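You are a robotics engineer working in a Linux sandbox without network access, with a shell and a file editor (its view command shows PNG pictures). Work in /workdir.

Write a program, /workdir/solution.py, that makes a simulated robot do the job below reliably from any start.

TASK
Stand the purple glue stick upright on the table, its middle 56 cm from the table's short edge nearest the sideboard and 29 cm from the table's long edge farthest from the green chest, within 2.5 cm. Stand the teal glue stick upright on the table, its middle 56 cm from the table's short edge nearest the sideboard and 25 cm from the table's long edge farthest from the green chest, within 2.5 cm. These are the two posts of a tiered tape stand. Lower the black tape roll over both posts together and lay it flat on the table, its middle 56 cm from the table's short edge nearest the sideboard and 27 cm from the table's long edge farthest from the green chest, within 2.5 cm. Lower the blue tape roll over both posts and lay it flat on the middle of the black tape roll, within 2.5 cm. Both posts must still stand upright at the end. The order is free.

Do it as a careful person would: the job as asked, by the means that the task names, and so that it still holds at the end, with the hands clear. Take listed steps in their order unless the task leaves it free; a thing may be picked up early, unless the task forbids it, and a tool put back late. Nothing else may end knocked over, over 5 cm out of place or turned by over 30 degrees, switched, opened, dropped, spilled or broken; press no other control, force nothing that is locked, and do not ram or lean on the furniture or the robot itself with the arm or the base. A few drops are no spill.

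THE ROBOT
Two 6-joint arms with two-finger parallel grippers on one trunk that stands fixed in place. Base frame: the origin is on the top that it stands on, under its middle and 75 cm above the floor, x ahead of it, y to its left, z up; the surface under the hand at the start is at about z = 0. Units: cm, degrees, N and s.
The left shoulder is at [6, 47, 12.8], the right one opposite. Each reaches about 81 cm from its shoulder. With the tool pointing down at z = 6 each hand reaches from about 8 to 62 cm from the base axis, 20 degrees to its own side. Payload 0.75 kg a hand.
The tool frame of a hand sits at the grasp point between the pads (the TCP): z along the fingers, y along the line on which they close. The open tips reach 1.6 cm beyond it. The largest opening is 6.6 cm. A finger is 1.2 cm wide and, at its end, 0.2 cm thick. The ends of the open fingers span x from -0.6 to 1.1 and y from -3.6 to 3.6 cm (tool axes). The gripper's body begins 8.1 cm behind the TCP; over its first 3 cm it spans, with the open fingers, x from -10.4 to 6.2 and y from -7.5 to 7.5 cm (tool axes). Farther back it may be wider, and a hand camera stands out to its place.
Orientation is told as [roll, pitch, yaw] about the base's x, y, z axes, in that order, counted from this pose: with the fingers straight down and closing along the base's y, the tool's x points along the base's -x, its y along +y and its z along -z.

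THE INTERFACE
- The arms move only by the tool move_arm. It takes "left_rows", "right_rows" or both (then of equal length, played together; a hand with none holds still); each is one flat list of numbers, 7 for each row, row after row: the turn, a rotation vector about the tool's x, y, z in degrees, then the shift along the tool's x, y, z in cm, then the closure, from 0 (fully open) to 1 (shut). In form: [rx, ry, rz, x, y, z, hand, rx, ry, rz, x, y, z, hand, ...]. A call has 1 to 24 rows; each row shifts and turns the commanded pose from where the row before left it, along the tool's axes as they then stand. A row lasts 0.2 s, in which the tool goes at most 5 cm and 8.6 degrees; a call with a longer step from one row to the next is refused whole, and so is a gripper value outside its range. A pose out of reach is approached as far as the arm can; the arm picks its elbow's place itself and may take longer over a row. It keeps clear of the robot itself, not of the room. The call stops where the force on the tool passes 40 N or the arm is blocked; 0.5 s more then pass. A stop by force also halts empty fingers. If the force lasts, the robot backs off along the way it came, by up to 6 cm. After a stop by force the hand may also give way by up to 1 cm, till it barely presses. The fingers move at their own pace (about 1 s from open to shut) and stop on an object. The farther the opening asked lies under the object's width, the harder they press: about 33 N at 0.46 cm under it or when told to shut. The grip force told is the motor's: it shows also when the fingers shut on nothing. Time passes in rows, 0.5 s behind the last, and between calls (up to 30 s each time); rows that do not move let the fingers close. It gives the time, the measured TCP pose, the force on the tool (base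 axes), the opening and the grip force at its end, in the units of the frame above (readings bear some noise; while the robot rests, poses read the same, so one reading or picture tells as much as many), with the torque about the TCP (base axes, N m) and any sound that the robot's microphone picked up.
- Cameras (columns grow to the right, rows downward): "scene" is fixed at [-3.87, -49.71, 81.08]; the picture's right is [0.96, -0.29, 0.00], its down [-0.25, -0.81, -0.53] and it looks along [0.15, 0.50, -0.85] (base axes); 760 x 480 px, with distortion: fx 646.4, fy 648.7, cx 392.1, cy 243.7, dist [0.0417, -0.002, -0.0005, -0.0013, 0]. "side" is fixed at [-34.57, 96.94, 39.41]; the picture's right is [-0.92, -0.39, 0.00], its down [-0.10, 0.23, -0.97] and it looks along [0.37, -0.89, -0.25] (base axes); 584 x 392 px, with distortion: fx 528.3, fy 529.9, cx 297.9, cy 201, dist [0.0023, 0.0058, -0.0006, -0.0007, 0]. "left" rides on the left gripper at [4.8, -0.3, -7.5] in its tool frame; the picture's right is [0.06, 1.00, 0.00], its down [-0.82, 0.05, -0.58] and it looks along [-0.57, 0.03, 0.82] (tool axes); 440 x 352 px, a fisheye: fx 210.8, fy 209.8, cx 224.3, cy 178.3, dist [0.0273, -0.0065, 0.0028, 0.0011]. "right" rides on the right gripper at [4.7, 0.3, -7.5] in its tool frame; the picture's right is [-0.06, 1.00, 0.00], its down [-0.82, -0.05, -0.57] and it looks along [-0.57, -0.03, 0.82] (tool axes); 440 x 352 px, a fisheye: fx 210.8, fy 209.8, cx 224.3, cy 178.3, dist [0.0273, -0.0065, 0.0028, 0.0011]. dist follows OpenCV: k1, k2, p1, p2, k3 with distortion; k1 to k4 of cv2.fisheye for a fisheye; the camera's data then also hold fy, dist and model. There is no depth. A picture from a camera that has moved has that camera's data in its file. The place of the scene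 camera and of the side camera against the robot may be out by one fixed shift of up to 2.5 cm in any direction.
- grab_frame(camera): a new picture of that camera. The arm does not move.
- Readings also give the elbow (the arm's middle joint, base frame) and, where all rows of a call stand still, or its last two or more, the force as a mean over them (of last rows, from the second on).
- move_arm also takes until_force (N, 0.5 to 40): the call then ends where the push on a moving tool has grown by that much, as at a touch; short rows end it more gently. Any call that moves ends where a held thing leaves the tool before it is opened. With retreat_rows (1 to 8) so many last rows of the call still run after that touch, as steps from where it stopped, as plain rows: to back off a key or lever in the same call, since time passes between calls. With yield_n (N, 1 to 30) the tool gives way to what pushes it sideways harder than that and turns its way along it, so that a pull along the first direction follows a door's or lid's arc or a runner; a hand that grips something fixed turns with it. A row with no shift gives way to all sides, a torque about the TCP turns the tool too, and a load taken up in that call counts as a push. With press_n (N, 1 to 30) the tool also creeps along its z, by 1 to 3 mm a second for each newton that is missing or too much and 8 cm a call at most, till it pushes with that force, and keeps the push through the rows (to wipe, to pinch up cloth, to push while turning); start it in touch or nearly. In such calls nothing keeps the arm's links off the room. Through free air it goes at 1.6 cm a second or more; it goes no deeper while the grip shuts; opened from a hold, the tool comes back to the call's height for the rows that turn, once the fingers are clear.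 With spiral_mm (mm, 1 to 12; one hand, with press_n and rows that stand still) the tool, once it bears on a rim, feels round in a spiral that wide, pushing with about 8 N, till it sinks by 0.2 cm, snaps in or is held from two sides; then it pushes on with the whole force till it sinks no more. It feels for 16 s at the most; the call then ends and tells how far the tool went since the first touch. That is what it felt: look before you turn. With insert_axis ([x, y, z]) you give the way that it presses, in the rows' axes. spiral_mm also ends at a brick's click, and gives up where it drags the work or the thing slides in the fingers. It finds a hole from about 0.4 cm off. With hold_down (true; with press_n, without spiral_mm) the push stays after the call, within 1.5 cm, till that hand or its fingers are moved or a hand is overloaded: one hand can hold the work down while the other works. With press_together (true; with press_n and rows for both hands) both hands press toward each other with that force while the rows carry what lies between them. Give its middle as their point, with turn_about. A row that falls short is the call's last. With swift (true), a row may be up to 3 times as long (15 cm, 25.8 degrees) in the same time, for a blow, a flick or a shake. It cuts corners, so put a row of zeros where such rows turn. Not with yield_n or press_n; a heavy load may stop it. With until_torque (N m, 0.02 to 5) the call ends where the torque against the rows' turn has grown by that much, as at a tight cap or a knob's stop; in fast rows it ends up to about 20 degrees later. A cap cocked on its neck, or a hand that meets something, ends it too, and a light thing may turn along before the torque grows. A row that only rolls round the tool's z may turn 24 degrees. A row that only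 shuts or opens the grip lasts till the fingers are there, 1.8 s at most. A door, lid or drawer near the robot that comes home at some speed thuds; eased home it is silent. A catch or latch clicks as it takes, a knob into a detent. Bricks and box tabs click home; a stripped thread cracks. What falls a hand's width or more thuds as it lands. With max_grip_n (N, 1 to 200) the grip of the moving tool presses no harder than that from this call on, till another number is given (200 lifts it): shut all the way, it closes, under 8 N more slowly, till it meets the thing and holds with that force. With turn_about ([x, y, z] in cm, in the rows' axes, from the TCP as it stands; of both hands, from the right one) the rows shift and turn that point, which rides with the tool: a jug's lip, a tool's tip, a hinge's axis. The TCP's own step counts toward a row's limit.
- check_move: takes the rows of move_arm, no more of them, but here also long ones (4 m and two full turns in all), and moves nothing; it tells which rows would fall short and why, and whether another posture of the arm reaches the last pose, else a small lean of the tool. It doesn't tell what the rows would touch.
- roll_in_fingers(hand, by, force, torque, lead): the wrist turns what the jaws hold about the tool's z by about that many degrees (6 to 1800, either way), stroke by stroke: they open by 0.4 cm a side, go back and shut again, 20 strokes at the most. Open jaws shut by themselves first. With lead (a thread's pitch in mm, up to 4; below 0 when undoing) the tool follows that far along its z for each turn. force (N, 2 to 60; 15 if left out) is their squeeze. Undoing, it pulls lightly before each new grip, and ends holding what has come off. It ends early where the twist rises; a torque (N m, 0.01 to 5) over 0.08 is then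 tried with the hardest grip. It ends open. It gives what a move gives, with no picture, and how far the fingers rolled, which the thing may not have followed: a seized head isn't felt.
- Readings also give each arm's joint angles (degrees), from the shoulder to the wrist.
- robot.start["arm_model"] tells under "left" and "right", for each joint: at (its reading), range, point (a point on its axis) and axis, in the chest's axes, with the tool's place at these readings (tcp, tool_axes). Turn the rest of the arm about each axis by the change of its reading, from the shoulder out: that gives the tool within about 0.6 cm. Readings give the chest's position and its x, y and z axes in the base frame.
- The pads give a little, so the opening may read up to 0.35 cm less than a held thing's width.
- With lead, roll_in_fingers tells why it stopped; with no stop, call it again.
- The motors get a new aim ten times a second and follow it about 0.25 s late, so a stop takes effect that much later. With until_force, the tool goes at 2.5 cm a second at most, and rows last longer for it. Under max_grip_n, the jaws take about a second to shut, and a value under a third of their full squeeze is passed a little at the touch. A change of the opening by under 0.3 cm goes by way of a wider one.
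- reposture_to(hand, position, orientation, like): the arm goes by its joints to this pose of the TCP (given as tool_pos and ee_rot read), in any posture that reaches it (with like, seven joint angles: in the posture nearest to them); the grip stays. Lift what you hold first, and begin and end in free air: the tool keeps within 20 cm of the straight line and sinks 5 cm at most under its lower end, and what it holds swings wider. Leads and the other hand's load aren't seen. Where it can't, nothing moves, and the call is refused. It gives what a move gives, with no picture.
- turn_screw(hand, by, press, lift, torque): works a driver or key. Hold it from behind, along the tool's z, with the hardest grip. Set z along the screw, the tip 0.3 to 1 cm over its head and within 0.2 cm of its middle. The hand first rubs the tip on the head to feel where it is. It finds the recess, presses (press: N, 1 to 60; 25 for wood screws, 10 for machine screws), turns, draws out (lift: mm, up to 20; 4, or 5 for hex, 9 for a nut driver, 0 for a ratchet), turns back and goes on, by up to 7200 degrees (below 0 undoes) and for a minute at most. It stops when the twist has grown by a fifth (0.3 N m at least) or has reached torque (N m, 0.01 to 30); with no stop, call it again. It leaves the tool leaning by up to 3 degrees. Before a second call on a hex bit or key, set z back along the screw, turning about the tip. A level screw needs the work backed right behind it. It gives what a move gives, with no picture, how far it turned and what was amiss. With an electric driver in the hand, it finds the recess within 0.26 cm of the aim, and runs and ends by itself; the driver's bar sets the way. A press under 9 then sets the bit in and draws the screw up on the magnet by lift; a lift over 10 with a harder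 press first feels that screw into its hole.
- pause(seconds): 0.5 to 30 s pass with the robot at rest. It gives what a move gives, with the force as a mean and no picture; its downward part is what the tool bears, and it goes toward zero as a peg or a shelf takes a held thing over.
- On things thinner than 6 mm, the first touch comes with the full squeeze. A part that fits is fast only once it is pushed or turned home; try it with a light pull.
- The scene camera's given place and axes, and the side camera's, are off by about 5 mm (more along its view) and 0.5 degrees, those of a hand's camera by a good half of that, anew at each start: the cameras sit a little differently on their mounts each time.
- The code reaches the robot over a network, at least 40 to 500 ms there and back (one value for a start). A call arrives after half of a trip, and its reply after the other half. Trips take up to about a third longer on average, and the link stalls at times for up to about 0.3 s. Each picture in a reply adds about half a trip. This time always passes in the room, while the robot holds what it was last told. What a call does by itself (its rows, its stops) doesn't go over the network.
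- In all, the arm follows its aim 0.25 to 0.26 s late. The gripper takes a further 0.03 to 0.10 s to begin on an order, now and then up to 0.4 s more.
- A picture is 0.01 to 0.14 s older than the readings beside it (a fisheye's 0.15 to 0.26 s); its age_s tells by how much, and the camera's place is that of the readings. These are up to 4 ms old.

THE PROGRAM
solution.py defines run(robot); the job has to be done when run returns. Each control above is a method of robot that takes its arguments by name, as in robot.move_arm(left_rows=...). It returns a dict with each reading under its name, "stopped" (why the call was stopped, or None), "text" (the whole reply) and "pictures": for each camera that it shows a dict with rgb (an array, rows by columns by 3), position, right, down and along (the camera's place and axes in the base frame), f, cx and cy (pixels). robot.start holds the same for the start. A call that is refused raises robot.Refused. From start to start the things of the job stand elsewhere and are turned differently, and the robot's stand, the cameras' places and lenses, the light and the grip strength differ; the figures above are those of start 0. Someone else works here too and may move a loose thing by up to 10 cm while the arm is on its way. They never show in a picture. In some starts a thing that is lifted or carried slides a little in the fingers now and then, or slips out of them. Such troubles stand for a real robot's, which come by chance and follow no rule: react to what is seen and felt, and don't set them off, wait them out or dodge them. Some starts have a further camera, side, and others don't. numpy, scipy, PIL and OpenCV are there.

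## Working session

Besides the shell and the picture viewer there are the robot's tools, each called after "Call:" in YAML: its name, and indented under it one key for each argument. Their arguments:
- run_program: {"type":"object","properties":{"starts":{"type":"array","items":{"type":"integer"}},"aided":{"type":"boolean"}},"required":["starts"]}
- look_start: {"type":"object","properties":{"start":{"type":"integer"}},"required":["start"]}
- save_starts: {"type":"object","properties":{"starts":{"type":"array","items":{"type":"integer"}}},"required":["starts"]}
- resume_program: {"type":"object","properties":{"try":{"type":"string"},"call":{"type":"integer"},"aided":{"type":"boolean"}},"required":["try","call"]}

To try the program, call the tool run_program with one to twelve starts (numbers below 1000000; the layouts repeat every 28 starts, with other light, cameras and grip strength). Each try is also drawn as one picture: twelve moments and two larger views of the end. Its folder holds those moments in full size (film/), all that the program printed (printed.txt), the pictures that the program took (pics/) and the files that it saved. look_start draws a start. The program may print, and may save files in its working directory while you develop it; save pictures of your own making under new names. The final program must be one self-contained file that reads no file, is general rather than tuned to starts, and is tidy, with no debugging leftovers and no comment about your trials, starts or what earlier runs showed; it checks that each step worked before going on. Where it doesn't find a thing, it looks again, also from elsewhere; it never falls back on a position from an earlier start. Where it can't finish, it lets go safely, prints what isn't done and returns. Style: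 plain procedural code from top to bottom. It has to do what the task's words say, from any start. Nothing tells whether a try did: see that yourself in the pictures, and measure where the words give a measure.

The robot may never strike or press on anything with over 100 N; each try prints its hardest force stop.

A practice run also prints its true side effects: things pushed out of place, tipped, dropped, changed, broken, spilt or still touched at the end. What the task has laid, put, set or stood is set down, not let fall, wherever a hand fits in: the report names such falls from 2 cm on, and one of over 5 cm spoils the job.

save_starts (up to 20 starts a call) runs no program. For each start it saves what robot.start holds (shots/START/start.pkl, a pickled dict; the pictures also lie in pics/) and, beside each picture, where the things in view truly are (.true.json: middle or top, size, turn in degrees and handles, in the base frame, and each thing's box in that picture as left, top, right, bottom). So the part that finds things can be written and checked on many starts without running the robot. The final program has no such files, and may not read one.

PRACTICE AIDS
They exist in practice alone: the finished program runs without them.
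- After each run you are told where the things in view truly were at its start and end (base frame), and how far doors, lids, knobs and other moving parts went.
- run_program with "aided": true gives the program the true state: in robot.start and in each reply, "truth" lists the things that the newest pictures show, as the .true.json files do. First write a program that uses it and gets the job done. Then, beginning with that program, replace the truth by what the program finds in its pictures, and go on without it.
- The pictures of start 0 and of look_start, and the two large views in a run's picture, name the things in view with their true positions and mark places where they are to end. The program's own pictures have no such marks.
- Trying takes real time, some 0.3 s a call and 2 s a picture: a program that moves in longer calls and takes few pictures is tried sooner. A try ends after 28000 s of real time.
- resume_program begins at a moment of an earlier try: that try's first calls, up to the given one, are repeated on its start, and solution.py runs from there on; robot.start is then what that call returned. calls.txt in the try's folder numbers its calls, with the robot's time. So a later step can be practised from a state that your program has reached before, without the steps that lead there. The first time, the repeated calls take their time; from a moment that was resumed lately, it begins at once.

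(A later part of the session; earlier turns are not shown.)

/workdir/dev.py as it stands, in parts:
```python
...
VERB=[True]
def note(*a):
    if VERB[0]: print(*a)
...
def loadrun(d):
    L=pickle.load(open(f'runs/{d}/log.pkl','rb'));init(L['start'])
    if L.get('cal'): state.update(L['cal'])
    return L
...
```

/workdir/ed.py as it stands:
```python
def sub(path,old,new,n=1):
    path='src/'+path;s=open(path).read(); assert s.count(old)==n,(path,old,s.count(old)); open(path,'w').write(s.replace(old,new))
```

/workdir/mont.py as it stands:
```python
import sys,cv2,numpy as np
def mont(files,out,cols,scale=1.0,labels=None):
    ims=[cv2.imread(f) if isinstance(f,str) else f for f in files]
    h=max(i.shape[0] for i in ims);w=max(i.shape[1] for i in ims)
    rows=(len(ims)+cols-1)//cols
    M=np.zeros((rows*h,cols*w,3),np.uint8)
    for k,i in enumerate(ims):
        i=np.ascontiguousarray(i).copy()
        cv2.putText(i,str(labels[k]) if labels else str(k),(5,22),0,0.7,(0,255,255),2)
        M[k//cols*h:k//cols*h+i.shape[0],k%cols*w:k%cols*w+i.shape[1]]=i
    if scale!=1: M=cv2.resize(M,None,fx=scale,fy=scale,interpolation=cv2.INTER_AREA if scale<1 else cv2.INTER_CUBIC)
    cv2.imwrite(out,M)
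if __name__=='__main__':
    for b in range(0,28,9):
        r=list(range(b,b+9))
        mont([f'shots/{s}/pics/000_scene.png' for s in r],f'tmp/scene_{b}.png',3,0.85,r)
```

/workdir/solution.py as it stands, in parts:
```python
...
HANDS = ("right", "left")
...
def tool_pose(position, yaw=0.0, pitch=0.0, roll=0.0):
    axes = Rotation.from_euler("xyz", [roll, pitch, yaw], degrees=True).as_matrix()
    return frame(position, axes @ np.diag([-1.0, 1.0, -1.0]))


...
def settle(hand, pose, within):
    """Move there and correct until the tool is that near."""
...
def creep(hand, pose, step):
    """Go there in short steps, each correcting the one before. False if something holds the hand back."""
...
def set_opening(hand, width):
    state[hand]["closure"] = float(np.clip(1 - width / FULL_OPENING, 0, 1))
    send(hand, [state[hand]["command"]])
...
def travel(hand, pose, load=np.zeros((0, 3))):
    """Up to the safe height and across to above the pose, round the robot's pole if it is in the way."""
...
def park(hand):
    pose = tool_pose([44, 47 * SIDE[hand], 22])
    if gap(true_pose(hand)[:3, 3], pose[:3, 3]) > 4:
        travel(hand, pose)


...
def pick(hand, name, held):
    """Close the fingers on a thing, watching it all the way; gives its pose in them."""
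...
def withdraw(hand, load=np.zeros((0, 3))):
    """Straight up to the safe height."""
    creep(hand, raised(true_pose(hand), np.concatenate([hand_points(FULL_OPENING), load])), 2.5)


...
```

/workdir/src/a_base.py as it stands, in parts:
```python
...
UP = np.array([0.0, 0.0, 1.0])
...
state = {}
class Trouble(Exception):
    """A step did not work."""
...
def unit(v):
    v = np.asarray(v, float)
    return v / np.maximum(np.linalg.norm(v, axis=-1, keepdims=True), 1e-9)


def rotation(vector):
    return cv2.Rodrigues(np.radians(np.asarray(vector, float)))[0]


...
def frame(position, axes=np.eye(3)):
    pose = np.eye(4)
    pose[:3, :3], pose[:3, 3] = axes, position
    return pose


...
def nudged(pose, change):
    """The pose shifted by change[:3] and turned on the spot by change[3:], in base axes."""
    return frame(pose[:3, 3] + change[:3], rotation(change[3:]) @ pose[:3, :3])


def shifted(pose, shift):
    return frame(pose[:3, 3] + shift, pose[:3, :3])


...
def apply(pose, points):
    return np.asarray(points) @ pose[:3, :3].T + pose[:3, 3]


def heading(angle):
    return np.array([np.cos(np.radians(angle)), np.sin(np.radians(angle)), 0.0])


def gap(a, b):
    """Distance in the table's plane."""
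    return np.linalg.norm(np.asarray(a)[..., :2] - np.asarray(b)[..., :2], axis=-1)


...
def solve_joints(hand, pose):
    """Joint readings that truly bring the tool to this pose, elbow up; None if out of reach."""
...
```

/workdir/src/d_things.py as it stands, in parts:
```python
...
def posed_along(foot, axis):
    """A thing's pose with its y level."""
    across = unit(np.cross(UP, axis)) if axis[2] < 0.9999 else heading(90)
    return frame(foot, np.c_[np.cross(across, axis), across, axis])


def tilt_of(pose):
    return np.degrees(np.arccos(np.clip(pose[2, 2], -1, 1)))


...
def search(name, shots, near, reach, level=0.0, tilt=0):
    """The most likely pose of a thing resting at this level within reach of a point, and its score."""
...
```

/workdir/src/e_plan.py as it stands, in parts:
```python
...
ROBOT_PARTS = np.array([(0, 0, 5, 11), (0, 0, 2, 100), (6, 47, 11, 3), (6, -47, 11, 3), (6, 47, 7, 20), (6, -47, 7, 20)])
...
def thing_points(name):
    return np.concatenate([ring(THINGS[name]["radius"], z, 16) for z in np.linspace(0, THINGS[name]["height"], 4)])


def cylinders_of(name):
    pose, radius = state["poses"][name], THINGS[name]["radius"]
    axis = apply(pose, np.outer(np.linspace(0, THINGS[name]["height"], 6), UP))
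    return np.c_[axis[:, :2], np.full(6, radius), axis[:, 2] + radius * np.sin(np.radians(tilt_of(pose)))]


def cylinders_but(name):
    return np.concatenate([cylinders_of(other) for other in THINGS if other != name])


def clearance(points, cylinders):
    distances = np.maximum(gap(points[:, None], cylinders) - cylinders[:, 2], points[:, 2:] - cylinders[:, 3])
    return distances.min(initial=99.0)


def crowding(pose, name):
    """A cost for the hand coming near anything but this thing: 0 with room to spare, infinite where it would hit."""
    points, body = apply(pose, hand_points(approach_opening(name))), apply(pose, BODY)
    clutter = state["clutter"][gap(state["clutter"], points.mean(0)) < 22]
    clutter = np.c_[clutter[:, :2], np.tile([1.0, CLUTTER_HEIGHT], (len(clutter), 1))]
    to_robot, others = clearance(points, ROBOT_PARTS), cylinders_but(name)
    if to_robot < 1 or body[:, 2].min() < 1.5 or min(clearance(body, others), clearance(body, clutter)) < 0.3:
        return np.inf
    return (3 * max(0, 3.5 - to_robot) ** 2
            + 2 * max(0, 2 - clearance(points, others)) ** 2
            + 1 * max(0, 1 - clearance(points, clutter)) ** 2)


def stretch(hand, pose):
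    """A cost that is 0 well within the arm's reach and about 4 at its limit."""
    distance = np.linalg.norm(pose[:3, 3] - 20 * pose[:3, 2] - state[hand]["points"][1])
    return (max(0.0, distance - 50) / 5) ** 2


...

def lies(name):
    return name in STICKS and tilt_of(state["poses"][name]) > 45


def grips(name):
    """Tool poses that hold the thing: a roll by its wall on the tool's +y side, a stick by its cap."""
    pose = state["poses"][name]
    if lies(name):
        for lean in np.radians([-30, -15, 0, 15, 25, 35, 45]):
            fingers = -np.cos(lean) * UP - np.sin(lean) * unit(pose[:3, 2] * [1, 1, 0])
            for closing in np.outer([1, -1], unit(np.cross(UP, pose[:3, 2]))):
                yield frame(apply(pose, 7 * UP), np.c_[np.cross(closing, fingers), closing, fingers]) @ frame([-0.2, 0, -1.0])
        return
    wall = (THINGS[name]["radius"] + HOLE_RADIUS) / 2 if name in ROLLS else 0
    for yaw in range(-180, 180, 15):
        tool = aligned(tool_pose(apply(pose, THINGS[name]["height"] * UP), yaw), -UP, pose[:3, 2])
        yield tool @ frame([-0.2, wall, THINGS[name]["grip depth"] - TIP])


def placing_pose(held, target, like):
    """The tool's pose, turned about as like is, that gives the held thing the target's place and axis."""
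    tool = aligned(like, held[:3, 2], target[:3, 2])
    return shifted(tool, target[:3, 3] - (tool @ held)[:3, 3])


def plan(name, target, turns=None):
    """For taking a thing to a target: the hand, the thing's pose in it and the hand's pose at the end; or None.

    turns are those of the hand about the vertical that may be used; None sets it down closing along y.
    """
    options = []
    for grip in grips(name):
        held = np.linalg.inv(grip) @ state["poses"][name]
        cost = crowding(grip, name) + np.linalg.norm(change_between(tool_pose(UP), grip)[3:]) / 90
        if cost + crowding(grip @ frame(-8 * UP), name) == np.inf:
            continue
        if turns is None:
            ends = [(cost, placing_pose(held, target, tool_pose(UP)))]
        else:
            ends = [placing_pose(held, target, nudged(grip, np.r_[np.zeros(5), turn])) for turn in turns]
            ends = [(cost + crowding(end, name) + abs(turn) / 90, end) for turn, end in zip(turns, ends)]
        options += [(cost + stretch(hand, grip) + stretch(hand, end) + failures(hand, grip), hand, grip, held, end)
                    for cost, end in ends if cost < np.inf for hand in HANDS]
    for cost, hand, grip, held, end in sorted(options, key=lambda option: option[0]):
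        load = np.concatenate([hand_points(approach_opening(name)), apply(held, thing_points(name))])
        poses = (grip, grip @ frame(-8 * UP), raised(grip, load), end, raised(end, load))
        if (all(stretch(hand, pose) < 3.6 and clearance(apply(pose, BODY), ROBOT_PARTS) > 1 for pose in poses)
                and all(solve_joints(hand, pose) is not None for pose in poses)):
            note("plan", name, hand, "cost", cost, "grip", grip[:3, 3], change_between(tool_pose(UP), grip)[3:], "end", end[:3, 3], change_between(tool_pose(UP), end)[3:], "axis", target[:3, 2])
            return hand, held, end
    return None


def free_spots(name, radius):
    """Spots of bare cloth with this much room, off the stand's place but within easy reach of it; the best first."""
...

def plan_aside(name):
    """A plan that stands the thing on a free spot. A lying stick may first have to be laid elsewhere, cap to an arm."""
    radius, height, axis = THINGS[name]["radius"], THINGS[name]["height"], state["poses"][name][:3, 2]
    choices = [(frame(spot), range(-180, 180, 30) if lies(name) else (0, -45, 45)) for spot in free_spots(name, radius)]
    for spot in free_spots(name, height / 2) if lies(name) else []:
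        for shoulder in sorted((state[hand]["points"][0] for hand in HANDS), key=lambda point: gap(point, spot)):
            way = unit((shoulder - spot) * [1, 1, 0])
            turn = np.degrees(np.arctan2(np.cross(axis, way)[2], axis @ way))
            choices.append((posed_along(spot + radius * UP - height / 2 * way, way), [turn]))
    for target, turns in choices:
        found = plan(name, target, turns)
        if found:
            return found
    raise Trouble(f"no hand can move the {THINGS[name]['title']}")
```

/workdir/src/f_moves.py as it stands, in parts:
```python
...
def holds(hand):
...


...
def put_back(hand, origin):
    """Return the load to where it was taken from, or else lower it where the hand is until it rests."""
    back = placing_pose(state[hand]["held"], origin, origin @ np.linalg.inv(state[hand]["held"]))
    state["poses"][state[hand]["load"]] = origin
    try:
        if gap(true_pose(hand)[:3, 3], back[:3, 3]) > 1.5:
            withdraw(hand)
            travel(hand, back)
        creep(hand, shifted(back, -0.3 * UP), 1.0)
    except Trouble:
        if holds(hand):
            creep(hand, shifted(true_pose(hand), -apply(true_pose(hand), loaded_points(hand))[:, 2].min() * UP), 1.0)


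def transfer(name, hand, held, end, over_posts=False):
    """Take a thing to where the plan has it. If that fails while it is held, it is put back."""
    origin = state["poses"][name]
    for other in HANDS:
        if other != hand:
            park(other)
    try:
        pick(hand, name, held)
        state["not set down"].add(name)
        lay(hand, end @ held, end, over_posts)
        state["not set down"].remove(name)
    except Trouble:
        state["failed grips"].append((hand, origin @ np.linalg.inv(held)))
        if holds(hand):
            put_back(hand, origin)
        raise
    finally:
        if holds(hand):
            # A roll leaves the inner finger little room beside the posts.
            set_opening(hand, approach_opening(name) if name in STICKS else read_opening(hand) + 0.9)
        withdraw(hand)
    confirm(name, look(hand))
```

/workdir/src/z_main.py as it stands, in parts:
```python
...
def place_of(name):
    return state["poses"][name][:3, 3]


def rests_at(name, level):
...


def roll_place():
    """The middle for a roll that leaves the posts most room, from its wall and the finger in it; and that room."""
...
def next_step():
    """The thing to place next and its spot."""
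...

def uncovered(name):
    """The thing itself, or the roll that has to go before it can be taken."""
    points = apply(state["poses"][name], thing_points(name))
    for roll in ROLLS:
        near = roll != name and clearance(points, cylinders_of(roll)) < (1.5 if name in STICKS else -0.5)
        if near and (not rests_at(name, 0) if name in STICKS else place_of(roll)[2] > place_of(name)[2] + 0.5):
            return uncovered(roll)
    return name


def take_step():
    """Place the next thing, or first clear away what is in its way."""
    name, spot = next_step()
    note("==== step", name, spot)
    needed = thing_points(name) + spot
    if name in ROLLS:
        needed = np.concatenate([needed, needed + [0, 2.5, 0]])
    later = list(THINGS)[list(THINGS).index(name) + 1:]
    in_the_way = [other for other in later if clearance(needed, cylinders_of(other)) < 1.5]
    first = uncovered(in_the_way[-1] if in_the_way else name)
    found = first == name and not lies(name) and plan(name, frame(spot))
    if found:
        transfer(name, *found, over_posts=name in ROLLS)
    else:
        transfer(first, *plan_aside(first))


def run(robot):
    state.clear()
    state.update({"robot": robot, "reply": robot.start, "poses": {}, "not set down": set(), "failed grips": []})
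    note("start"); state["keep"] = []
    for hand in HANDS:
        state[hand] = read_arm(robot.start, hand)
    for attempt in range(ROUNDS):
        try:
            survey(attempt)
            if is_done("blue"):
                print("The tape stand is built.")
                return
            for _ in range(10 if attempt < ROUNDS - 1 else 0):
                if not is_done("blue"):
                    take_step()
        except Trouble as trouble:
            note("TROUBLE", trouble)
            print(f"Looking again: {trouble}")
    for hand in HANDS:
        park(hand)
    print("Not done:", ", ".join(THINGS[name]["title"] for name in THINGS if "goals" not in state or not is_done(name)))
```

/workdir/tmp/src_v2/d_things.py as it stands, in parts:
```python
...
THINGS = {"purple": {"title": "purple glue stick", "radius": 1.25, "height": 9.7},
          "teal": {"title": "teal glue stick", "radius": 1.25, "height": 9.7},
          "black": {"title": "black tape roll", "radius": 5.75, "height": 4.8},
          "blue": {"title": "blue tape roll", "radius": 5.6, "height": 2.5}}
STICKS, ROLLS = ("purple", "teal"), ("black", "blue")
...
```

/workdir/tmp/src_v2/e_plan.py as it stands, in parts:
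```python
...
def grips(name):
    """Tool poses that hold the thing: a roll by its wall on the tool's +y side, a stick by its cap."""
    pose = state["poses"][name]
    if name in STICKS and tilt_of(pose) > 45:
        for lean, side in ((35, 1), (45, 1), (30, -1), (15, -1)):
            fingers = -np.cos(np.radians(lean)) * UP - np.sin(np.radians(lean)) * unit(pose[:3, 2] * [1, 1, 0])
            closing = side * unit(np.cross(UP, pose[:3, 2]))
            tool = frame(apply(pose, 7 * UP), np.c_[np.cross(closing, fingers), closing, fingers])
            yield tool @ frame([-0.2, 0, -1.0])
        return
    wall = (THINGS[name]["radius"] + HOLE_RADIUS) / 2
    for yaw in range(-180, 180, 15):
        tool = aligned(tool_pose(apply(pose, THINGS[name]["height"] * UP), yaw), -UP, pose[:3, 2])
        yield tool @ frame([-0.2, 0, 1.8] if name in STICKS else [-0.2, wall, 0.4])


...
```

```bash
cd /workdir && python3 - <<'E'
from ed import sub
sub('f_moves.py','''        state["not set down"].remove(name)
''','')
sub('f_moves.py','''        if holds(hand):
            # A roll''','''        if holds(hand):
            state["not set down"].discard(name)
            # A roll''')
E
cat > t19.py <<'E'
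# plans for random lying sticks
import sys,re
from dev import *
exec(open('src/z_main.py').read())
VERB[0]=False
L=loadrun(sys.argv[1]); state["failed grips"]=[]; state["not set down"]=set()
N=open(f'runs/{sys.argv[1]}/notes.txt').read()
for n in ROLLS:
    state['poses'][n]=frame([float(x) for x in re.search(rf'refined {n} \[([^\]]*)\]',N).group(1).split()])
state['poses']['purple']=frame(state['goals']['black']+[1.5,-.5,0])
rng=np.random.default_rng(1); res=[]
while len(res)<25:
    way=heading(rng.uniform(0,360)); mid=np.r_[rng.uniform(8,34),rng.uniform(-25,15),1.25]
    state['poses']['teal']=posed_along(mid-4.85*way,way); P=apply(state['poses']['teal'],thing_points('teal'))
    if clearance(P*[1,1,0],np.r_[cylinders_but('teal'),ROBOT_PARTS])<0.2 or gap(P[:,None],state['clutter']).min()<1: continue
    t0=time.time(); steps=[]
    if uncovered('teal')!='teal': continue
    for k in range(3):
        try: hand,held,end=plan_aside('teal')
        except Trouble: steps.append('NONE'); break
        grip=state['poses']['teal']@np.linalg.inv(held)
        steps.append(f"{hand[0]} lean{np.degrees(np.arccos(-grip[2,2])):.0f}/{np.degrees(np.arccos(-end[2,2])):.0f} c{crowding(grip,'teal'):.1f}/{crowding(end,'teal'):.1f} ->{(end@held)[:2,3].round(0)}")
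        T=end@held; state['poses']['teal']=posed_along(T[:3,3],T[:3,2])
        if not lies('teal'): break
    res.append(steps); print(mid[:2].round(0),round(np.degrees(np.arctan2(way[1],way[0]))),' | '.join(steps),f'{time.time()-t0:.0f}s',flush=True)
E
nproc; (python3 t19.py 011_start12 > tmp/a12.txt & python3 t19.py 010_start27 > tmp/a27.txt & wait); cat tmp/a12.txt; echo; cat tmp/a27.txt
```

```text
2
[19. -3.] -62 r lean45/45 c14.2/4.7 ->[28. -6.] 1s
[28. -3.] 10 r lean0/0 c3.6/0.0 ->[ 22. -17.] | r lean0/0 c0.0/0.0 ->[ 22. -17.] | r lean0/0 c0.0/0.0 ->[ 22. -17.] 9s
[ 28. -13.] 119 r lean0/0 c2.2/0.0 ->[ 23. -21.] | r lean0/0 c0.0/0.0 ->[ 23. -21.] | r lean0/0 c0.0/0.0 ->[ 23. -21.] 6s
[11. -9.] 163 NONE 2s
[15.  5.] 73 r lean0/0 c6.0/3.3 ->[ 21. -26.] | r lean0/0 c0.0/0.0 ->[ 23. -21.] | r lean0/0 c0.0/0.0 ->[ 23. -21.] 6s
[21. 14.] 101 l lean0/0 c1.0/0.1 ->[24.  4.] | r lean15/15 c0.0/0.0 ->[ 21. -26.] | r lean0/0 c0.0/0.0 ->[ 23. -21.] 11s
[27. -3.] -14 r lean15/15 c0.0/0.0 ->[ 22. -17.] | r lean0/0 c0.0/0.0 ->[ 22. -17.] | r lean0/0 c0.0/0.0 ->[ 22. -17.] 9s
[24. 12.] -80 l lean35/55 c1.2/0.0 ->[28. -4.] 1s
[15.  9.] -147 r lean0/0 c7.8/0.0 ->[ 22. -17.] | r lean0/0 c0.0/0.0 ->[ 22. -17.] | r lean0/0 c0.0/0.0 ->[ 22. -17.] 8s
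[21.  5.] -177 r lean15/15 c0.0/0.0 ->[ 22. -17.] | r lean0/0 c0.0/0.0 ->[ 22. -17.] | r lean0/0 c0.0/0.0 ->[ 22. -17.] 9s
[29.  2.] 53 r lean15/15 c0.0/0.0 ->[ 21. -26.] | r lean0/0 c0.0/0.0 ->[ 23. -21.] | r lean0/0 c0.0/0.0 ->[ 23. -21.] 7s
[31. -6.] -50 r lean0/0 c2.0/0.0 ->[ 22. -17.] | r lean0/0 c0.0/0.0 ->[ 22. -17.] | r lean0/0 c0.0/0.0 ->[ 22. -17.] 9s
[25.  7.] 77 r lean15/15 c1.7/0.0 ->[ 21. -26.] | r lean0/0 c0.0/0.0 ->[ 23. -21.] | r lean0/0 c0.0/0.0 ->[ 23. -21.] 8s
[19. -1.] -38 r lean15/75 c8.8/1.2 ->[28. -6.] 1s
[31.  1.] -62 l lean15/15 c0.2/0.0 ->[35.  2.] | r lean0/0 c0.0/0.0 ->[35.  2.] | r lean0/0 c0.0/0.0 ->[35.  2.] 8s
[ 28. -17.] 88 r lean35/55 c2.0/0.0 ->[ 22. -21.] 1s
[13. -9.] -111 r lean15/75 c0.6/0.0 ->[ 26. -13.] 1s
[ 24. -10.] 38 r lean25/65 c0.0/0.0 ->[ 24. -15.] 0s
[25. -8.] -99 r lean0/0 c6.1/0.0 ->[ 22. -17.] | r lean0/0 c0.0/0.0 ->[ 22. -17.] | r lean0/0 c0.0/0.0 ->[ 22. -17.] 7s
[24.  7.] -48 r lean35/55 c0.4/2.1 ->[28. -6.] 1s
[ 22. -17.] 123 r lean0/0 c0.5/0.0 ->[ 23. -21.] | r lean0/0 c0.0/0.0 ->[ 23. -21.] | r lean0/0 c0.0/0.0 ->[ 23. -21.] 5s
[ 14. -15.] -1 r lean35/55 c5.1/4.7 ->[ 18. -19.] 0s
[15.  6.] 26 r lean0/0 c5.1/0.0 ->[ 22. -17.] | r lean0/0 c0.0/0.0 ->[ 22. -17.] | r lean0/0 c0.0/0.0 ->[ 22. -17.] 8s
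[ 11. -10.] -109 r lean15/75 c1.3/0.8 ->[ 30. -11.] 1s
[25. -7.] 152 r lean15/15 c0.8/0.0 ->[ 21. -26.] | r lean0/0 c0.0/0.0 ->[ 23. -21.] | r lean0/0 c0.0/0.0 ->[ 23. -21.] 7s

[19. -3.] -62 r lean0/0 c20.6/0.0 ->[35. -2.] | r lean0/0 c0.0/0.0 ->[35. -2.] | r lean0/0 c0.0/0.0 ->[35. -2.] 8s
[28. -3.] 10 r lean0/0 c3.6/0.0 ->[35. -2.] | r lean0/0 c0.0/0.0 ->[35. -2.] | r lean0/0 c0.0/0.0 ->[35. -2.] 7s
[ 28. -13.] 119 r lean0/0 c2.8/0.0 ->[35. -5.] | r lean0/0 c0.0/0.0 ->[35. -2.] | r lean0/0 c0.0/0.0 ->[35. -2.] 7s
[11. -9.] 163 NONE 2s
[15.  5.] 73 r lean0/0 c4.6/0.0 ->[ 35. -11.] | r lean0/0 c0.0/0.0 ->[35. -5.] | r lean0/0 c0.0/0.0 ->[35. -2.] 8s
[21. 14.] 101 l lean25/65 c0.1/0.4 ->[28. -6.] 1s
[27. -3.] -14 r lean25/65 c0.1/0.0 ->[28. -6.] 1s
[11. -0.] -174 NONE 2s
[24. 12.] -80 l lean0/0 c0.4/0.0 ->[20. 21.] | l lean0/0 c0.0/0.0 ->[22. 19.] | l lean0/0 c0.0/0.0 ->[20. 21.] 12s
[25.  9.] 22 l lean0/0 c0.2/0.0 ->[19.  6.] | l lean25/25 c0.0/0.0 ->[ 35. -15.] | r lean0/0 c0.0/0.0 ->[35. -5.] 15s
[15.  9.] -147 r lean0/0 c0.0/0.0 ->[35. -2.] | r lean0/0 c0.0/0.0 ->[35. -2.] | r lean0/0 c0.0/0.0 ->[35. -2.] 8s
[21.  5.] -177 l lean15/75 c20.6/0.2 ->[24.  8.] 2s
[29.  2.] 53 l lean0/0 c0.1/0.0 ->[33.  4.] | r lean0/0 c0.0/0.0 ->[35. -2.] | r lean0/0 c0.0/0.0 ->[35. -2.] 10s
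[13.  7.] -77 r lean0/0 c8.8/0.0 ->[35. -2.] | r lean0/0 c0.0/0.0 ->[35. -2.] | r lean0/0 c0.0/0.0 ->[35. -2.] 8s
[31. -6.] -50 r lean0/0 c0.2/0.0 ->[35. -2.] | r lean0/0 c0.0/0.0 ->[35. -2.] | r lean0/0 c0.0/0.0 ->[35. -2.] 9s
[8. 1.] 99 NONE 2s
[25.  7.] 77 l lean0/0 c0.2/0.0 ->[19.  6.] | l lean25/25 c0.0/0.0 ->[ 35. -15.] | r lean0/0 c0.0/0.0 ->[35. -5.] 13s
[19. -1.] -38 r lean0/0 c9.5/0.0 ->[35. -2.] | r lean0/0 c0.0/0.0 ->[35. -2.] | r lean0/0 c0.0/0.0 ->[35. -2.] 8s
[31.  1.] -62 r lean25/65 c0.0/0.0 ->[28. -4.] 1s
[ 28. -17.] 88 l lean45/45 c0.6/0.0 ->[ 28. -11.] 0s
[15. -8.] 2 r lean15/75 c9.8/2.4 ->[35. -8.] 1s
[25. -8.] -99 r lean0/0 c3.7/0.0 ->[35. -2.] | r lean0/0 c0.0/0.0 ->[35. -2.] | r lean0/0 c0.0/0.0 ->[35. -2.] 8s
[24.  7.] -48 r lean35/55 c2.4/0.2 ->[28. -6.] 1s
[ 22. -17.] 123 r lean0/0 c3.1/0.0 ->[35. -5.] | r lean0/0 c0.0/0.0 ->[35. -2.] | r lean0/0 c0.0/0.0 ->[35. -2.] 7s
[15.  6.] 26 l lean15/75 c0.6/4.0 ->[12.  4.] 1s
```

```bash
cd /workdir && cat > t20.py <<'E'
from dev import *
import collections
VERB[0]=False
L=loadrun('011_start12'); state["failed grips"]=[]
print(state['right']['range'])
for n,p in zip(('purple','black','blue'),([17,-6,0],[60,0,0],[60,20,0])): state['poses'][n]=frame(p)
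state['poses']['purple']=frame([60,-20,0])
state['clutter']=np.array([[90.,0,0]])
hand='right'
for mid in ([20,-22,1.25],[30,-5,1.25]):
  mid=np.array(mid); base=np.degrees(np.arctan2(*(state[hand]['points'][0]-mid)[1::-1]))
  for rel in range(-180,180,30):
    way=heading(base+rel); state['poses']['teal']=posed_along(mid-4.85*way,way); out=[]
    for k,grip in enumerate(grips('teal')):
        held=np.linalg.inv(grip)@state['poses']['teal']; tag=f"{[-30,-15,0,15,25,35,45][k//2]}{'+-'[k%2]}"
        if crowding(grip,'teal')==np.inf or solve_joints(hand,grip) is None or stretch(hand,grip)>3.6: continue
        ok=[]
        for turn in range(-180,180,30):
            end=placing_pose(held,frame(mid*[1,1,0]),nudged(grip,np.r_[np.zeros(5),turn]))
            if crowding(end,'teal')<np.inf and solve_joints(hand,end) is not None and solve_joints(hand,shifted(end,12*UP)) is not None and stretch(hand,shifted(end,12*UP))<3.6: ok.append(turn)
        if ok: out.append(f"{tag}{ok}".replace(' ',''))
    print(mid[:2],rel,*out)
E
python3 t20.py
```

```text
[[-175.  175.]
 [-104.   70.]
 [   2.  178.]
 [-175.  175.]
 [-105.  126.]
 [-175.  175.]]
[ 20. -22.] -180 15+[-90,-60,-30,30,60,90] 25+[-120,-90,-60,-30,30,60,90,120] 35+[-120,-90,-60,-30,30,60,90,120]
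[ 20. -22.] -150 15+[-120,-90,-60,0,30,60] 25+[-150,-120,-90,-60,0,30,60,90] 35+[-150,-120,-90,-60,0,30,60,90] 35-[-150,-120,-90,-60,0,30,60,90] 45-[-180,-150,-120,-90,-60,0,30,60,90,120]
[ 20. -22.] -120 15+[-150,-120,-90,-30,0,30] 25+[-180,-150,-120,-90,-30,0,30,60] 35+[-180,-150,-120,-90,-30,0,30,60] 35-[-180,-150,-120,-90,-30,0,30,60] 45-[-180,-150,-120,-90,-30,0,30,60,90,150]
[ 20. -22.] -90 15+[-180,-150,-120,-60,-30,0] 25+[-180,-150,-120,-60,-30,0,30,150] 35+[-180,-150,-120,-60,-30,0,30,150] 35-[-180,-150,-120,-60,-30,0,30,150] 45-[-180,-150,-120,-60,-30,0,30,60,120,150]
[ 20. -22.] -60 15+[-180,-150,-90,-60,-30,150] 25+[-180,-150,-90,-60,-30,0,120,150] 35+[-180,-150,-90,-60,-30,0,120,150] 35-[-180,-150,-90,-60,-30,0,120,150] 45-[-180,-150,-90,-60,-30,0,30,90,120,150]
[ 20. -22.] -30 15+[-180,-120,-90,-60,120,150] 25+[-180,-120,-90,-60,-30,90,120,150] 35-[-180,-120,-90,-60,-30,90,120,150] 45-[-180,-120,-90,-60,-30,0,60,90,120,150]
[ 20. -22.] 0
[ 20. -22.] 30 15+[-180,-150,-120,60,90,120] 25+[-180,-150,-120,-90,30,60,90,120] 35-[-180,-150,-120,-90,30,60,90,120] 45-[-180,-150,-120,-90,-60,0,30,60,90,120]
[ 20. -22.] 60 15+[-180,-150,30,60,90,150] 25+[-180,-150,-120,0,30,60,90,150] 35+[-180,-150,-120,0,30,60,90,150] 35-[-180,-150,-120,0,30,60,90,150] 45-[-180,-150,-120,-90,-30,0,30,60,90,150]
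[ 20. -22.] 90 15+[-180,0,30,60,120,150] 25+[-180,-150,-30,0,30,60,120,150] 35+[-180,-150,-30,0,30,60,120,150] 35-[-180,-150,-30,0,30,60,120,150] 45-[-180,-150,-120,-60,-30,0,30,60,120,150]
[ 20. -22.] 120 15+[-30,0,30,90,120,150] 25+[-180,-60,-30,0,30,90,120,150] 35+[-180,-60,-30,0,30,90,120,150] 35-[-180,-60,-30,0,30,90,120,150] 45-[-180,-150,-90,-60,-30,0,30,90,120,150]
[ 20. -22.] 150 15+[-60,-30,0,60,90,120] 25+[-90,-60,-30,0,60,90,120,150] 35+[-90,-60,-30,0,60,90,120,150] 35-[-90,-60,-30,0,60,90,120,150] 45-[-180,-120,-90,-60,-30,0,60,90,120,150]
[30. -5.] -180 15+[-90,-30,30,60,90]
[30. -5.] -150 15+[-120,-60,0,30,60] 25+[-120,-90,-60,0,30,60]
[30. -5.] -120 15+[-150,-90,-30,0,30] 25+[-150,-120,-90,-30,0,30] 35+[-150,-120,-90,-30,0,30] 35-[-150,-120,-90,-30,0,30] 45-[-150,-120,-90,-30,0,30]
[30. -5.] -90 15+[-180,-120,-60,-30,0] 25+[-180,-150,-120,-60,-30,0] 35+[-180,-150,-120,-60,-30,0] 35-[-180,-150,-120,-60,-30,0] 45-[-180,-150,-120,-60,-30,0]
[30. -5.] -60 15+[-150,-90,-60,-30,150] 25+[-180,-150,-90,-60,-30,150] 35+[-180,-150,-90,-60,-30,150] 35-[-180,-150,-90,-60,-30,150] 45-[-180,-150,-90,-60,-30,150]
[30. -5.] -30 15+[-180,-120,-90,-60,120] 25+[-180,-120,-90,-60,120,150] 35+[-180,-120,-90,-60,120,150] 35-[-180,-120,-90,-60,120,150] 45-[-180,-120,-90,-60,120,150]
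[30. -5.] 0
[30. -5.] 30 15+[-180,-150,-120,60,120] 25+[-180,-150,-120,60,90,120] 35+[-180,-150,-120,60,90,120] 35-[-180,-150,-120,60,90,120] 45-[-180,-150,-120,60,90,120]
[30. -5.] 60 15+[-180,-150,30,90,150] 25+[-180,-150,30,60,90,150] 35+[-180,-150,30,60,90,150] 35-[-180,-150,30,60,90,150] 45-[-180,-150,30,60,90,150]
[30. -5.] 90 15+[-180,0,60,120,150] 25+[-180,0,30,60,120,150] 35+[-180,0,30,60,120,150] 35-[-180,0,30,60,120,150] 45-[-180,0,30,60,120,150]
[30. -5.] 120 15+[-30,30,90,120,150] 25+[-30,0,30,90,120,150] 35+[-30,0,30,90,120,150] 35-[-30,0,30,90,120,150] 45-[-30,0,30,90,120,150]
[30. -5.] 150 15+[-60,0,60,90,120] 25+[-60,-30,0,60,90,120]
```

```bash
cd /workdir && python3 - <<'E'
from ed import sub
sub('e_plan.py','''def lies(name):
    return name in STICKS and tilt_of(state["poses"][name]) > 45


def grips(name):
    """Tool poses that hold the thing: a roll by its wall on the tool's +y side, a stick by its cap."""
    pose = state["poses"][name]
    if lies(name):
        for lean in np.radians([-30, -15, 0, 15, 25, 35, 45]):
''','''def lies(name):
    return name in STICKS and tilt_of(state["poses"][name]) > 45


def grips(name, pose):
    """Tool poses that hold a thing: a roll by its wall on the tool's +y side, a standing stick by its cap."""
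    if lies(name):
        for along, lean in ((7, 45), (7, 35), (7, 25), (7, 15), (7, 0), (7, -20), (3, 20), (3, 0), (3, -20), (3, -35)):
''')
sub('e_plan.py','''            fingers = -np.cos(lean) * UP - np.sin(lean) * unit(pose[:3, 2] * [1, 1, 0])
''','''            fingers = -np.cos(np.radians(lean)) * UP - np.sin(np.radians(lean)) * unit(pose[:3, 2] * [1, 1, 0])
''')
sub('e_plan.py','''                yield frame(apply(pose, 7 * UP), np.c_[np.cross(closing, fingers), closing, fingers]) @ frame([-0.2, 0, -1.0])
''','''                tool = frame(apply(pose, along * UP), np.c_[np.cross(closing, fingers), closing, fingers])
                yield tool @ frame([-0.2, 0, -1.0])
''')
sub('e_plan.py','''def plan(name, target, turns=None):
    """For taking a thing to a target: the''','''def plan(name, origin, target, turns=None):
    """For taking a thing from one pose to another: the''')
sub('e_plan.py','''    for grip in grips(name):
        held = np.linalg.inv(grip) @ state["poses"][name]
''','''    for grip in grips(name, origin):
        held = np.linalg.inv(grip) @ origin
''')
s=open('src/e_plan.py').read()
s=s[:s.index('def plan_aside(name):')]
s+='''def plan_aside(name):
    """A plan that stands the thing on a free spot. A lying stick may first have to be laid where that can be done."""
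    origin, radius, height = state["poses"][name], THINGS[name]["radius"], THINGS[name]["height"]
    turns = range(-180, 180, 30) if lies(name) else (0, -45, 45)
    for spot in free_spots(name, radius):
        found = plan(name, origin, frame(spot), turns)
        if found:
            return found
    for spot in free_spots(name, height / 2) if lies(name) else []:
        for turn in (0, 45, -45, 90, -90, 135, -135, 180):
            way = unit(rotation(turn * UP) @ origin[:3, 2] * [1, 1, 0])
            target = posed_along(spot + radius * UP - height / 2 * way, way)
            found = plan(name, target, frame(spot), turns) and plan(name, origin, target, [turn])
            if found:
                return found
    raise Trouble(f"no hand can move the {THINGS[name]['title']}")
'''
open('src/e_plan.py','w').write(s)
s=open('src/z_main.py').read()
a=s.index('def uncovered(name):'); b=s.index('def run(robot):')
s=s[:a]+'''def uncovered(name):
    """The thing itself, or the one that has to go before it can be taken."""
    points = apply(state["poses"][name], thing_points(name))
    for other in THINGS:
        room = clearance(points, cylinders_of(other))
        if name in STICKS:
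            covers = room < (1.5 if other in ROLLS else 2.5) and not rests_at(name, 0) and (other in ROLLS or rests_at(other, 0))
        else:
            covers = room < -0.5 and other in ROLLS and place_of(other)[2] > place_of(name)[2] + 0.5
        if covers:
            return uncovered(other)
    return name


def take_step():
    """Place the next thing; or first stand up a fallen stick, or clear away what is in the way."""
    name, spot = next_step()
    note("==== step", name, spot)
    needed = thing_points(name) + spot
    if name in ROLLS:
        needed = np.concatenate([needed, needed + [0, 2.5, 0]])
    later = list(THINGS)[list(THINGS).index(name) + 1:]
    in_the_way = [other for other in later[::-1] if clearance(needed, cylinders_of(other)) < 1.5]
    first = uncovered([*filter(lies, STICKS), *in_the_way, name][0])
    found = first == name and not lies(name) and plan(name, state["poses"][name], frame(spot))
    if found:
        transfer(name, *found, over_posts=name in ROLLS)
    else:
        transfer(first, *plan_aside(first))


'''+s[b:]
open('src/z_main.py','w').write(s)
E
sed -i "s/    if uncovered('teal')!='teal': continue/    if uncovered('teal')!='teal': print('first',uncovered('teal')); continue/" t19.py
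(python3 t19.py 011_start12 > tmp/a12.txt & python3 t19.py 010_start27 > tmp/a27.txt & wait); cat tmp/a12.txt; echo; cat tmp/a27.txt
```

```text
first purple
[28. -3.] 10 r lean0/0 c0.0/0.0 ->[ 21. -32.] | r lean45/45 c0.4/0.1 ->[ 20. -29.] 8s
[ 28. -13.] 119 r lean0/0 c0.1/0.1 ->[ 24. -32.] | r lean35/55 c4.7/0.0 ->[ 20. -27.] 11s
first purple
[15.  5.] 73 r lean0/0 c6.0/0.0 ->[ 22. -32.] | r lean35/55 c4.7/0.0 ->[ 20. -27.] 7s
[21. 14.] 101 l lean0/0 c1.0/0.0 ->[26.  6.] | l lean35/55 c0.0/3.7 ->[28. -4.] 18s
[27. -3.] -14 r lean0/0 c0.0/0.0 ->[ 23. -32.] | r lean35/55 c4.7/0.0 ->[ 20. -27.] 9s
[24. 12.] -80 l lean35/55 c1.2/0.0 ->[28. -4.] 1s
[15.  9.] -147 r lean0/0 c7.8/0.0 ->[ 23. -31.] | r lean35/55 c4.7/0.4 ->[ 22. -29.] 8s
[21.  5.] -177 r lean20/20 c0.0/0.0 ->[ 36. -10.] | l lean25/65 c3.1/0.0 ->[ 30. -11.] 10s
[29.  2.] 53 r lean20/20 c0.0/0.0 ->[ 21. -32.] | r lean45/45 c0.0/0.0 ->[ 20. -29.] 7s
[31. -6.] -50 r lean0/0 c0.0/0.0 ->[ 20. -32.] | r lean35/55 c0.0/0.0 ->[ 20. -29.] 9s
[25.  7.] 77 r lean20/20 c0.7/0.0 ->[ 21. -27.] | r lean35/55 c7.3/0.0 ->[ 20. -27.] 17s
first purple
[31.  1.] -62 r lean0/0 c0.0/0.0 ->[37. -8.] | r lean45/45 c1.2/5.6 ->[28. -6.] 18s
[ 28. -17.] 88 r lean35/55 c2.0/0.0 ->[ 22. -21.] 0s
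first purple
[ 24. -10.] 38 r lean25/65 c0.0/0.0 ->[ 24. -15.] 0s
[25. -8.] -99 r lean0/0 c4.8/0.0 ->[ 23. -31.] | r lean35/55 c4.7/0.1 ->[ 22. -29.] 8s
[24.  7.] -48 r lean35/55 c0.4/2.1 ->[28. -6.] 1s
[ 22. -17.] 123 r lean20/20 c0.2/0.0 ->[ 23. -29.] | r lean35/55 c4.7/0.5 ->[ 22. -29.] 4s
[ 14. -15.] -1 r lean35/55 c5.1/4.7 ->[ 18. -19.] 0s
[15.  6.] 26 r lean0/0 c0.1/0.0 ->[ 22. -32.] | r lean35/55 c4.7/0.0 ->[ 18. -29.] 7s
[ 11. -10.] -109 r lean15/75 c1.3/0.8 ->[ 30. -11.] 2s
first purple
[30.  4.] -149 r lean15/15 c0.0/0.0 ->[ 23. -29.] | r lean35/55 c4.7/0.0 ->[ 20. -27.] 9s
[ 13. -14.] 40 r lean20/20 c0.0/0.0 ->[ 20. -30.] | r lean35/55 c0.0/0.1 ->[ 20. -29.] 5s
[28.  7.] -10 l lean0/0 c2.4/0.0 ->[17. 14.] | l lean15/75 c0.0/0.1 ->[28. -6.] 27s
[24. 12.] -87 r lean35/55 c0.0/7.7 ->[28. -4.] 0s
[ 21. -22.] -112 r lean0/0 c0.0/0.0 ->[ 22. -32.] | r lean25/65 c3.5/0.0 ->[ 22. -29.] 9s

first purple
[28. -3.] 10 r lean0/0 c0.0/0.0 ->[ 30. -15.] | l lean45/45 c0.2/0.5 ->[ 30. -11.] 13s
[ 28. -13.] 119 r lean20/20 c2.3/0.0 ->[ 37. -17.] | l lean35/55 c0.0/0.0 ->[ 30. -11.] 16s
first purple
[15.  5.] 73 r lean0/0 c4.6/0.0 ->[41. -2.] | r lean35/55 c0.0/0.0 ->[ 39. -11.] 13s
[21. 14.] 101 l lean25/65 c0.1/0.4 ->[28. -6.] 1s
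[27. -3.] -14 r lean25/65 c0.1/0.0 ->[28. -6.] 1s
[11. -0.] -174 r lean0/0 c12.2/0.3 ->[ 43. -14.] | r lean35/55 c0.2/0.2 ->[ 37. -11.] 16s
[24. 12.] -80 l lean0/0 c0.3/0.0 ->[21. 29.] | l lean25/65 c0.1/0.0 ->[20. 27.] 17s
[25.  9.] 22 l lean0/0 c0.0/0.2 ->[22.  9.] | l lean25/65 c0.0/0.1 ->[28. -6.] 20s
[15.  9.] -147 r lean20/20 c0.0/0.0 ->[ 39. -15.] | l lean35/55 c0.0/1.5 ->[ 37. -11.] 17s
[21.  5.] -177 l lean15/75 c20.6/0.2 ->[24.  8.] 2s
[29.  2.] 53 r lean0/0 c0.4/0.0 ->[ 41. -11.] | r lean15/75 c1.0/0.4 ->[37. -8.] 10s
[13.  7.] -77 r lean0/0 c8.8/0.0 ->[ 41. -13.] | r lean15/75 c1.4/0.5 ->[ 37. -11.] 19s
first blue
[31. -6.] -50 r lean0/0 c0.0/0.0 ->[ 32. -15.] | l lean35/55 c0.0/0.4 ->[ 33. -11.] 16s
[8. 1.] 99 NONE 32s
[25.  7.] 77 r lean0/0 c0.5/0.0 ->[41. -2.] | r lean15/75 c4.7/0.0 ->[37. -8.] 13s
[19. -1.] -38 r lean0/0 c7.8/0.0 ->[ 43. -14.] | r lean25/65 c0.1/0.0 ->[ 37. -11.] 15s
[31.  1.] -62 r lean25/65 c0.0/0.0 ->[28. -4.] 1s
[ 28. -17.] 88 l lean45/45 c0.6/0.0 ->[ 28. -11.] 0s
first blue
first purple
[25. -8.] -99 r lean0/0 c3.7/0.0 ->[ 44. -11.] | r lean35/55 c0.0/4.8 ->[ 37. -11.] 10s
[24.  7.] -48 r lean35/55 c2.4/0.2 ->[28. -6.] 0s
[ 22. -17.] 123 r lean0/0 c0.4/2.5 ->[ 25. -18.] | r lean35/55 c10.5/0.0 ->[28. -6.] 12s
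[15.  6.] 26 l lean15/75 c0.6/4.0 ->[12.  4.] 0s
[ 11. -10.] -109 r lean15/75 c4.3/0.9 ->[ 35. -11.] 1s
first purple
[30.  4.] -149 r lean0/0 c0.1/0.0 ->[41. -2.] | r lean15/75 c3.6/2.5 ->[35. -8.] 9s
[28.  7.] -10 l lean0/0 c0.2/0.0 ->[19. 14.] | l lean15/75 c0.5/1.8 ->[20. 15.] 22s
```

```bash
cd /workdir && python3 - <<'E'
from ed import sub
sub('e_plan.py','''    if to_robot < 1 or body[:, 2].min() < 1.5 or min(clearance(body, others), clearance(body, clutter)) < 0.3:
''','''    to_things = clearance(points if lies(name) else body, others)
    if to_robot < 1 or body[:, 2].min() < 1.5 or min(to_things, clearance(body, clutter)) < 0.3:
''')
E
cat > hook_topple.py <<'E'


def topple():
    rng = np.random.default_rng(int(abs(state["robot"].start["right_tool_pos"][0]) * 100))
    for name in STICKS:
        hand, held, end = plan(name, state["poses"][name], state["poses"][name], [0])
        for other in HANDS:
            if other != hand: park(other)
        pick(hand, name, held); held = state[hand]["held"]
        withdraw(hand)
        for _ in range(500):
            a = rng.uniform(-90, 90); sign = rng.choice([-1, 1])
            foot = np.r_[rng.uniform(12, 28), rng.uniform(-22, 10), 0.8]
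            tool = tool_pose([0, 0, 0], a, 30 * sign)
            tool = shifted(tool, foot - (tool @ held)[:3, 3])
            line = foot + np.outer(np.linspace(-2, 12, 8), unit((tool @ held)[:3, 2] * [1, 1, 0]))
            if clearance(line, np.r_[cylinders_but(name), ROBOT_PARTS]) > 2.5 and gap(line[:, None], state["clutter"]).min() > 2 and crowding(tool, name) < 0.1 and stretch(hand, shifted(tool, 12 * UP)) < 2 and solve_joints(hand, tool) is not None and solve_joints(hand, shifted(tool, 12 * UP)) is not None:
                break
        note("TOPPLE", name, foot, a, sign)
        travel(hand, tool)
        creep(hand, tool, 2.5)
        set_opening(hand, 5)
        state["robot"].pause(seconds=1)
        withdraw(hand)
        state["poses"][name] = posed_along(line[1] * [1, 1, 0] + 1.25 * UP, unit(line[2] - line[1]))
    state["poses"].pop("teal")


_take_step = take_step
def take_step():
    if not state.get("toppled"):
        state["toppled"] = True
        topple()
        raise Trouble("toppled on purpose")
    _take_step()
E
cat > hook_drop.py <<'E'


_check_depth = check_depth
def check_depth(hand):
    """Let a roll fall over the posts, once."""
    _check_depth(hand)
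    name = state[hand]["load"]
    seed = int(abs(state["robot"].start["right_tool_pos"][0]) * 100)
    rng = np.random.default_rng(seed)
    which = DROP.get("name") or ROLLS[rng.integers(2)]
    if name == which and not state.get("dropped") and gap(place_of(name), state["goals"]["black"]) < 5:
        state["dropped"] = True
        offset = rng.uniform(*DROP["offset"]) * heading(rng.uniform(0, 360))
        spot = roll_place()[0] + offset + 11.5 * UP
        settle(hand, placing_pose(state[hand]["held"], frame(spot), tool_pose(UP)), 0.35)
        note("DROP", name, offset)
        set_opening(hand, 3.0)
        state["robot"].pause(seconds=1)
        raise Trouble("dropped on purpose")
E
cat > mkexp.sh <<'E'
#!/bin/bash
# mkexp.sh hookfile [extra python line]
cat src/z_main.py $1 > tmp/exp.py; [ -n "$2" ] && echo "$2" >> tmp/exp.py; python3 build.py tmp/exp.py; python3 -m py_compile solution.py
E
chmod +x mkexp.sh; ./mkexp.sh hook_topple.py
```

```text
(no output)
```

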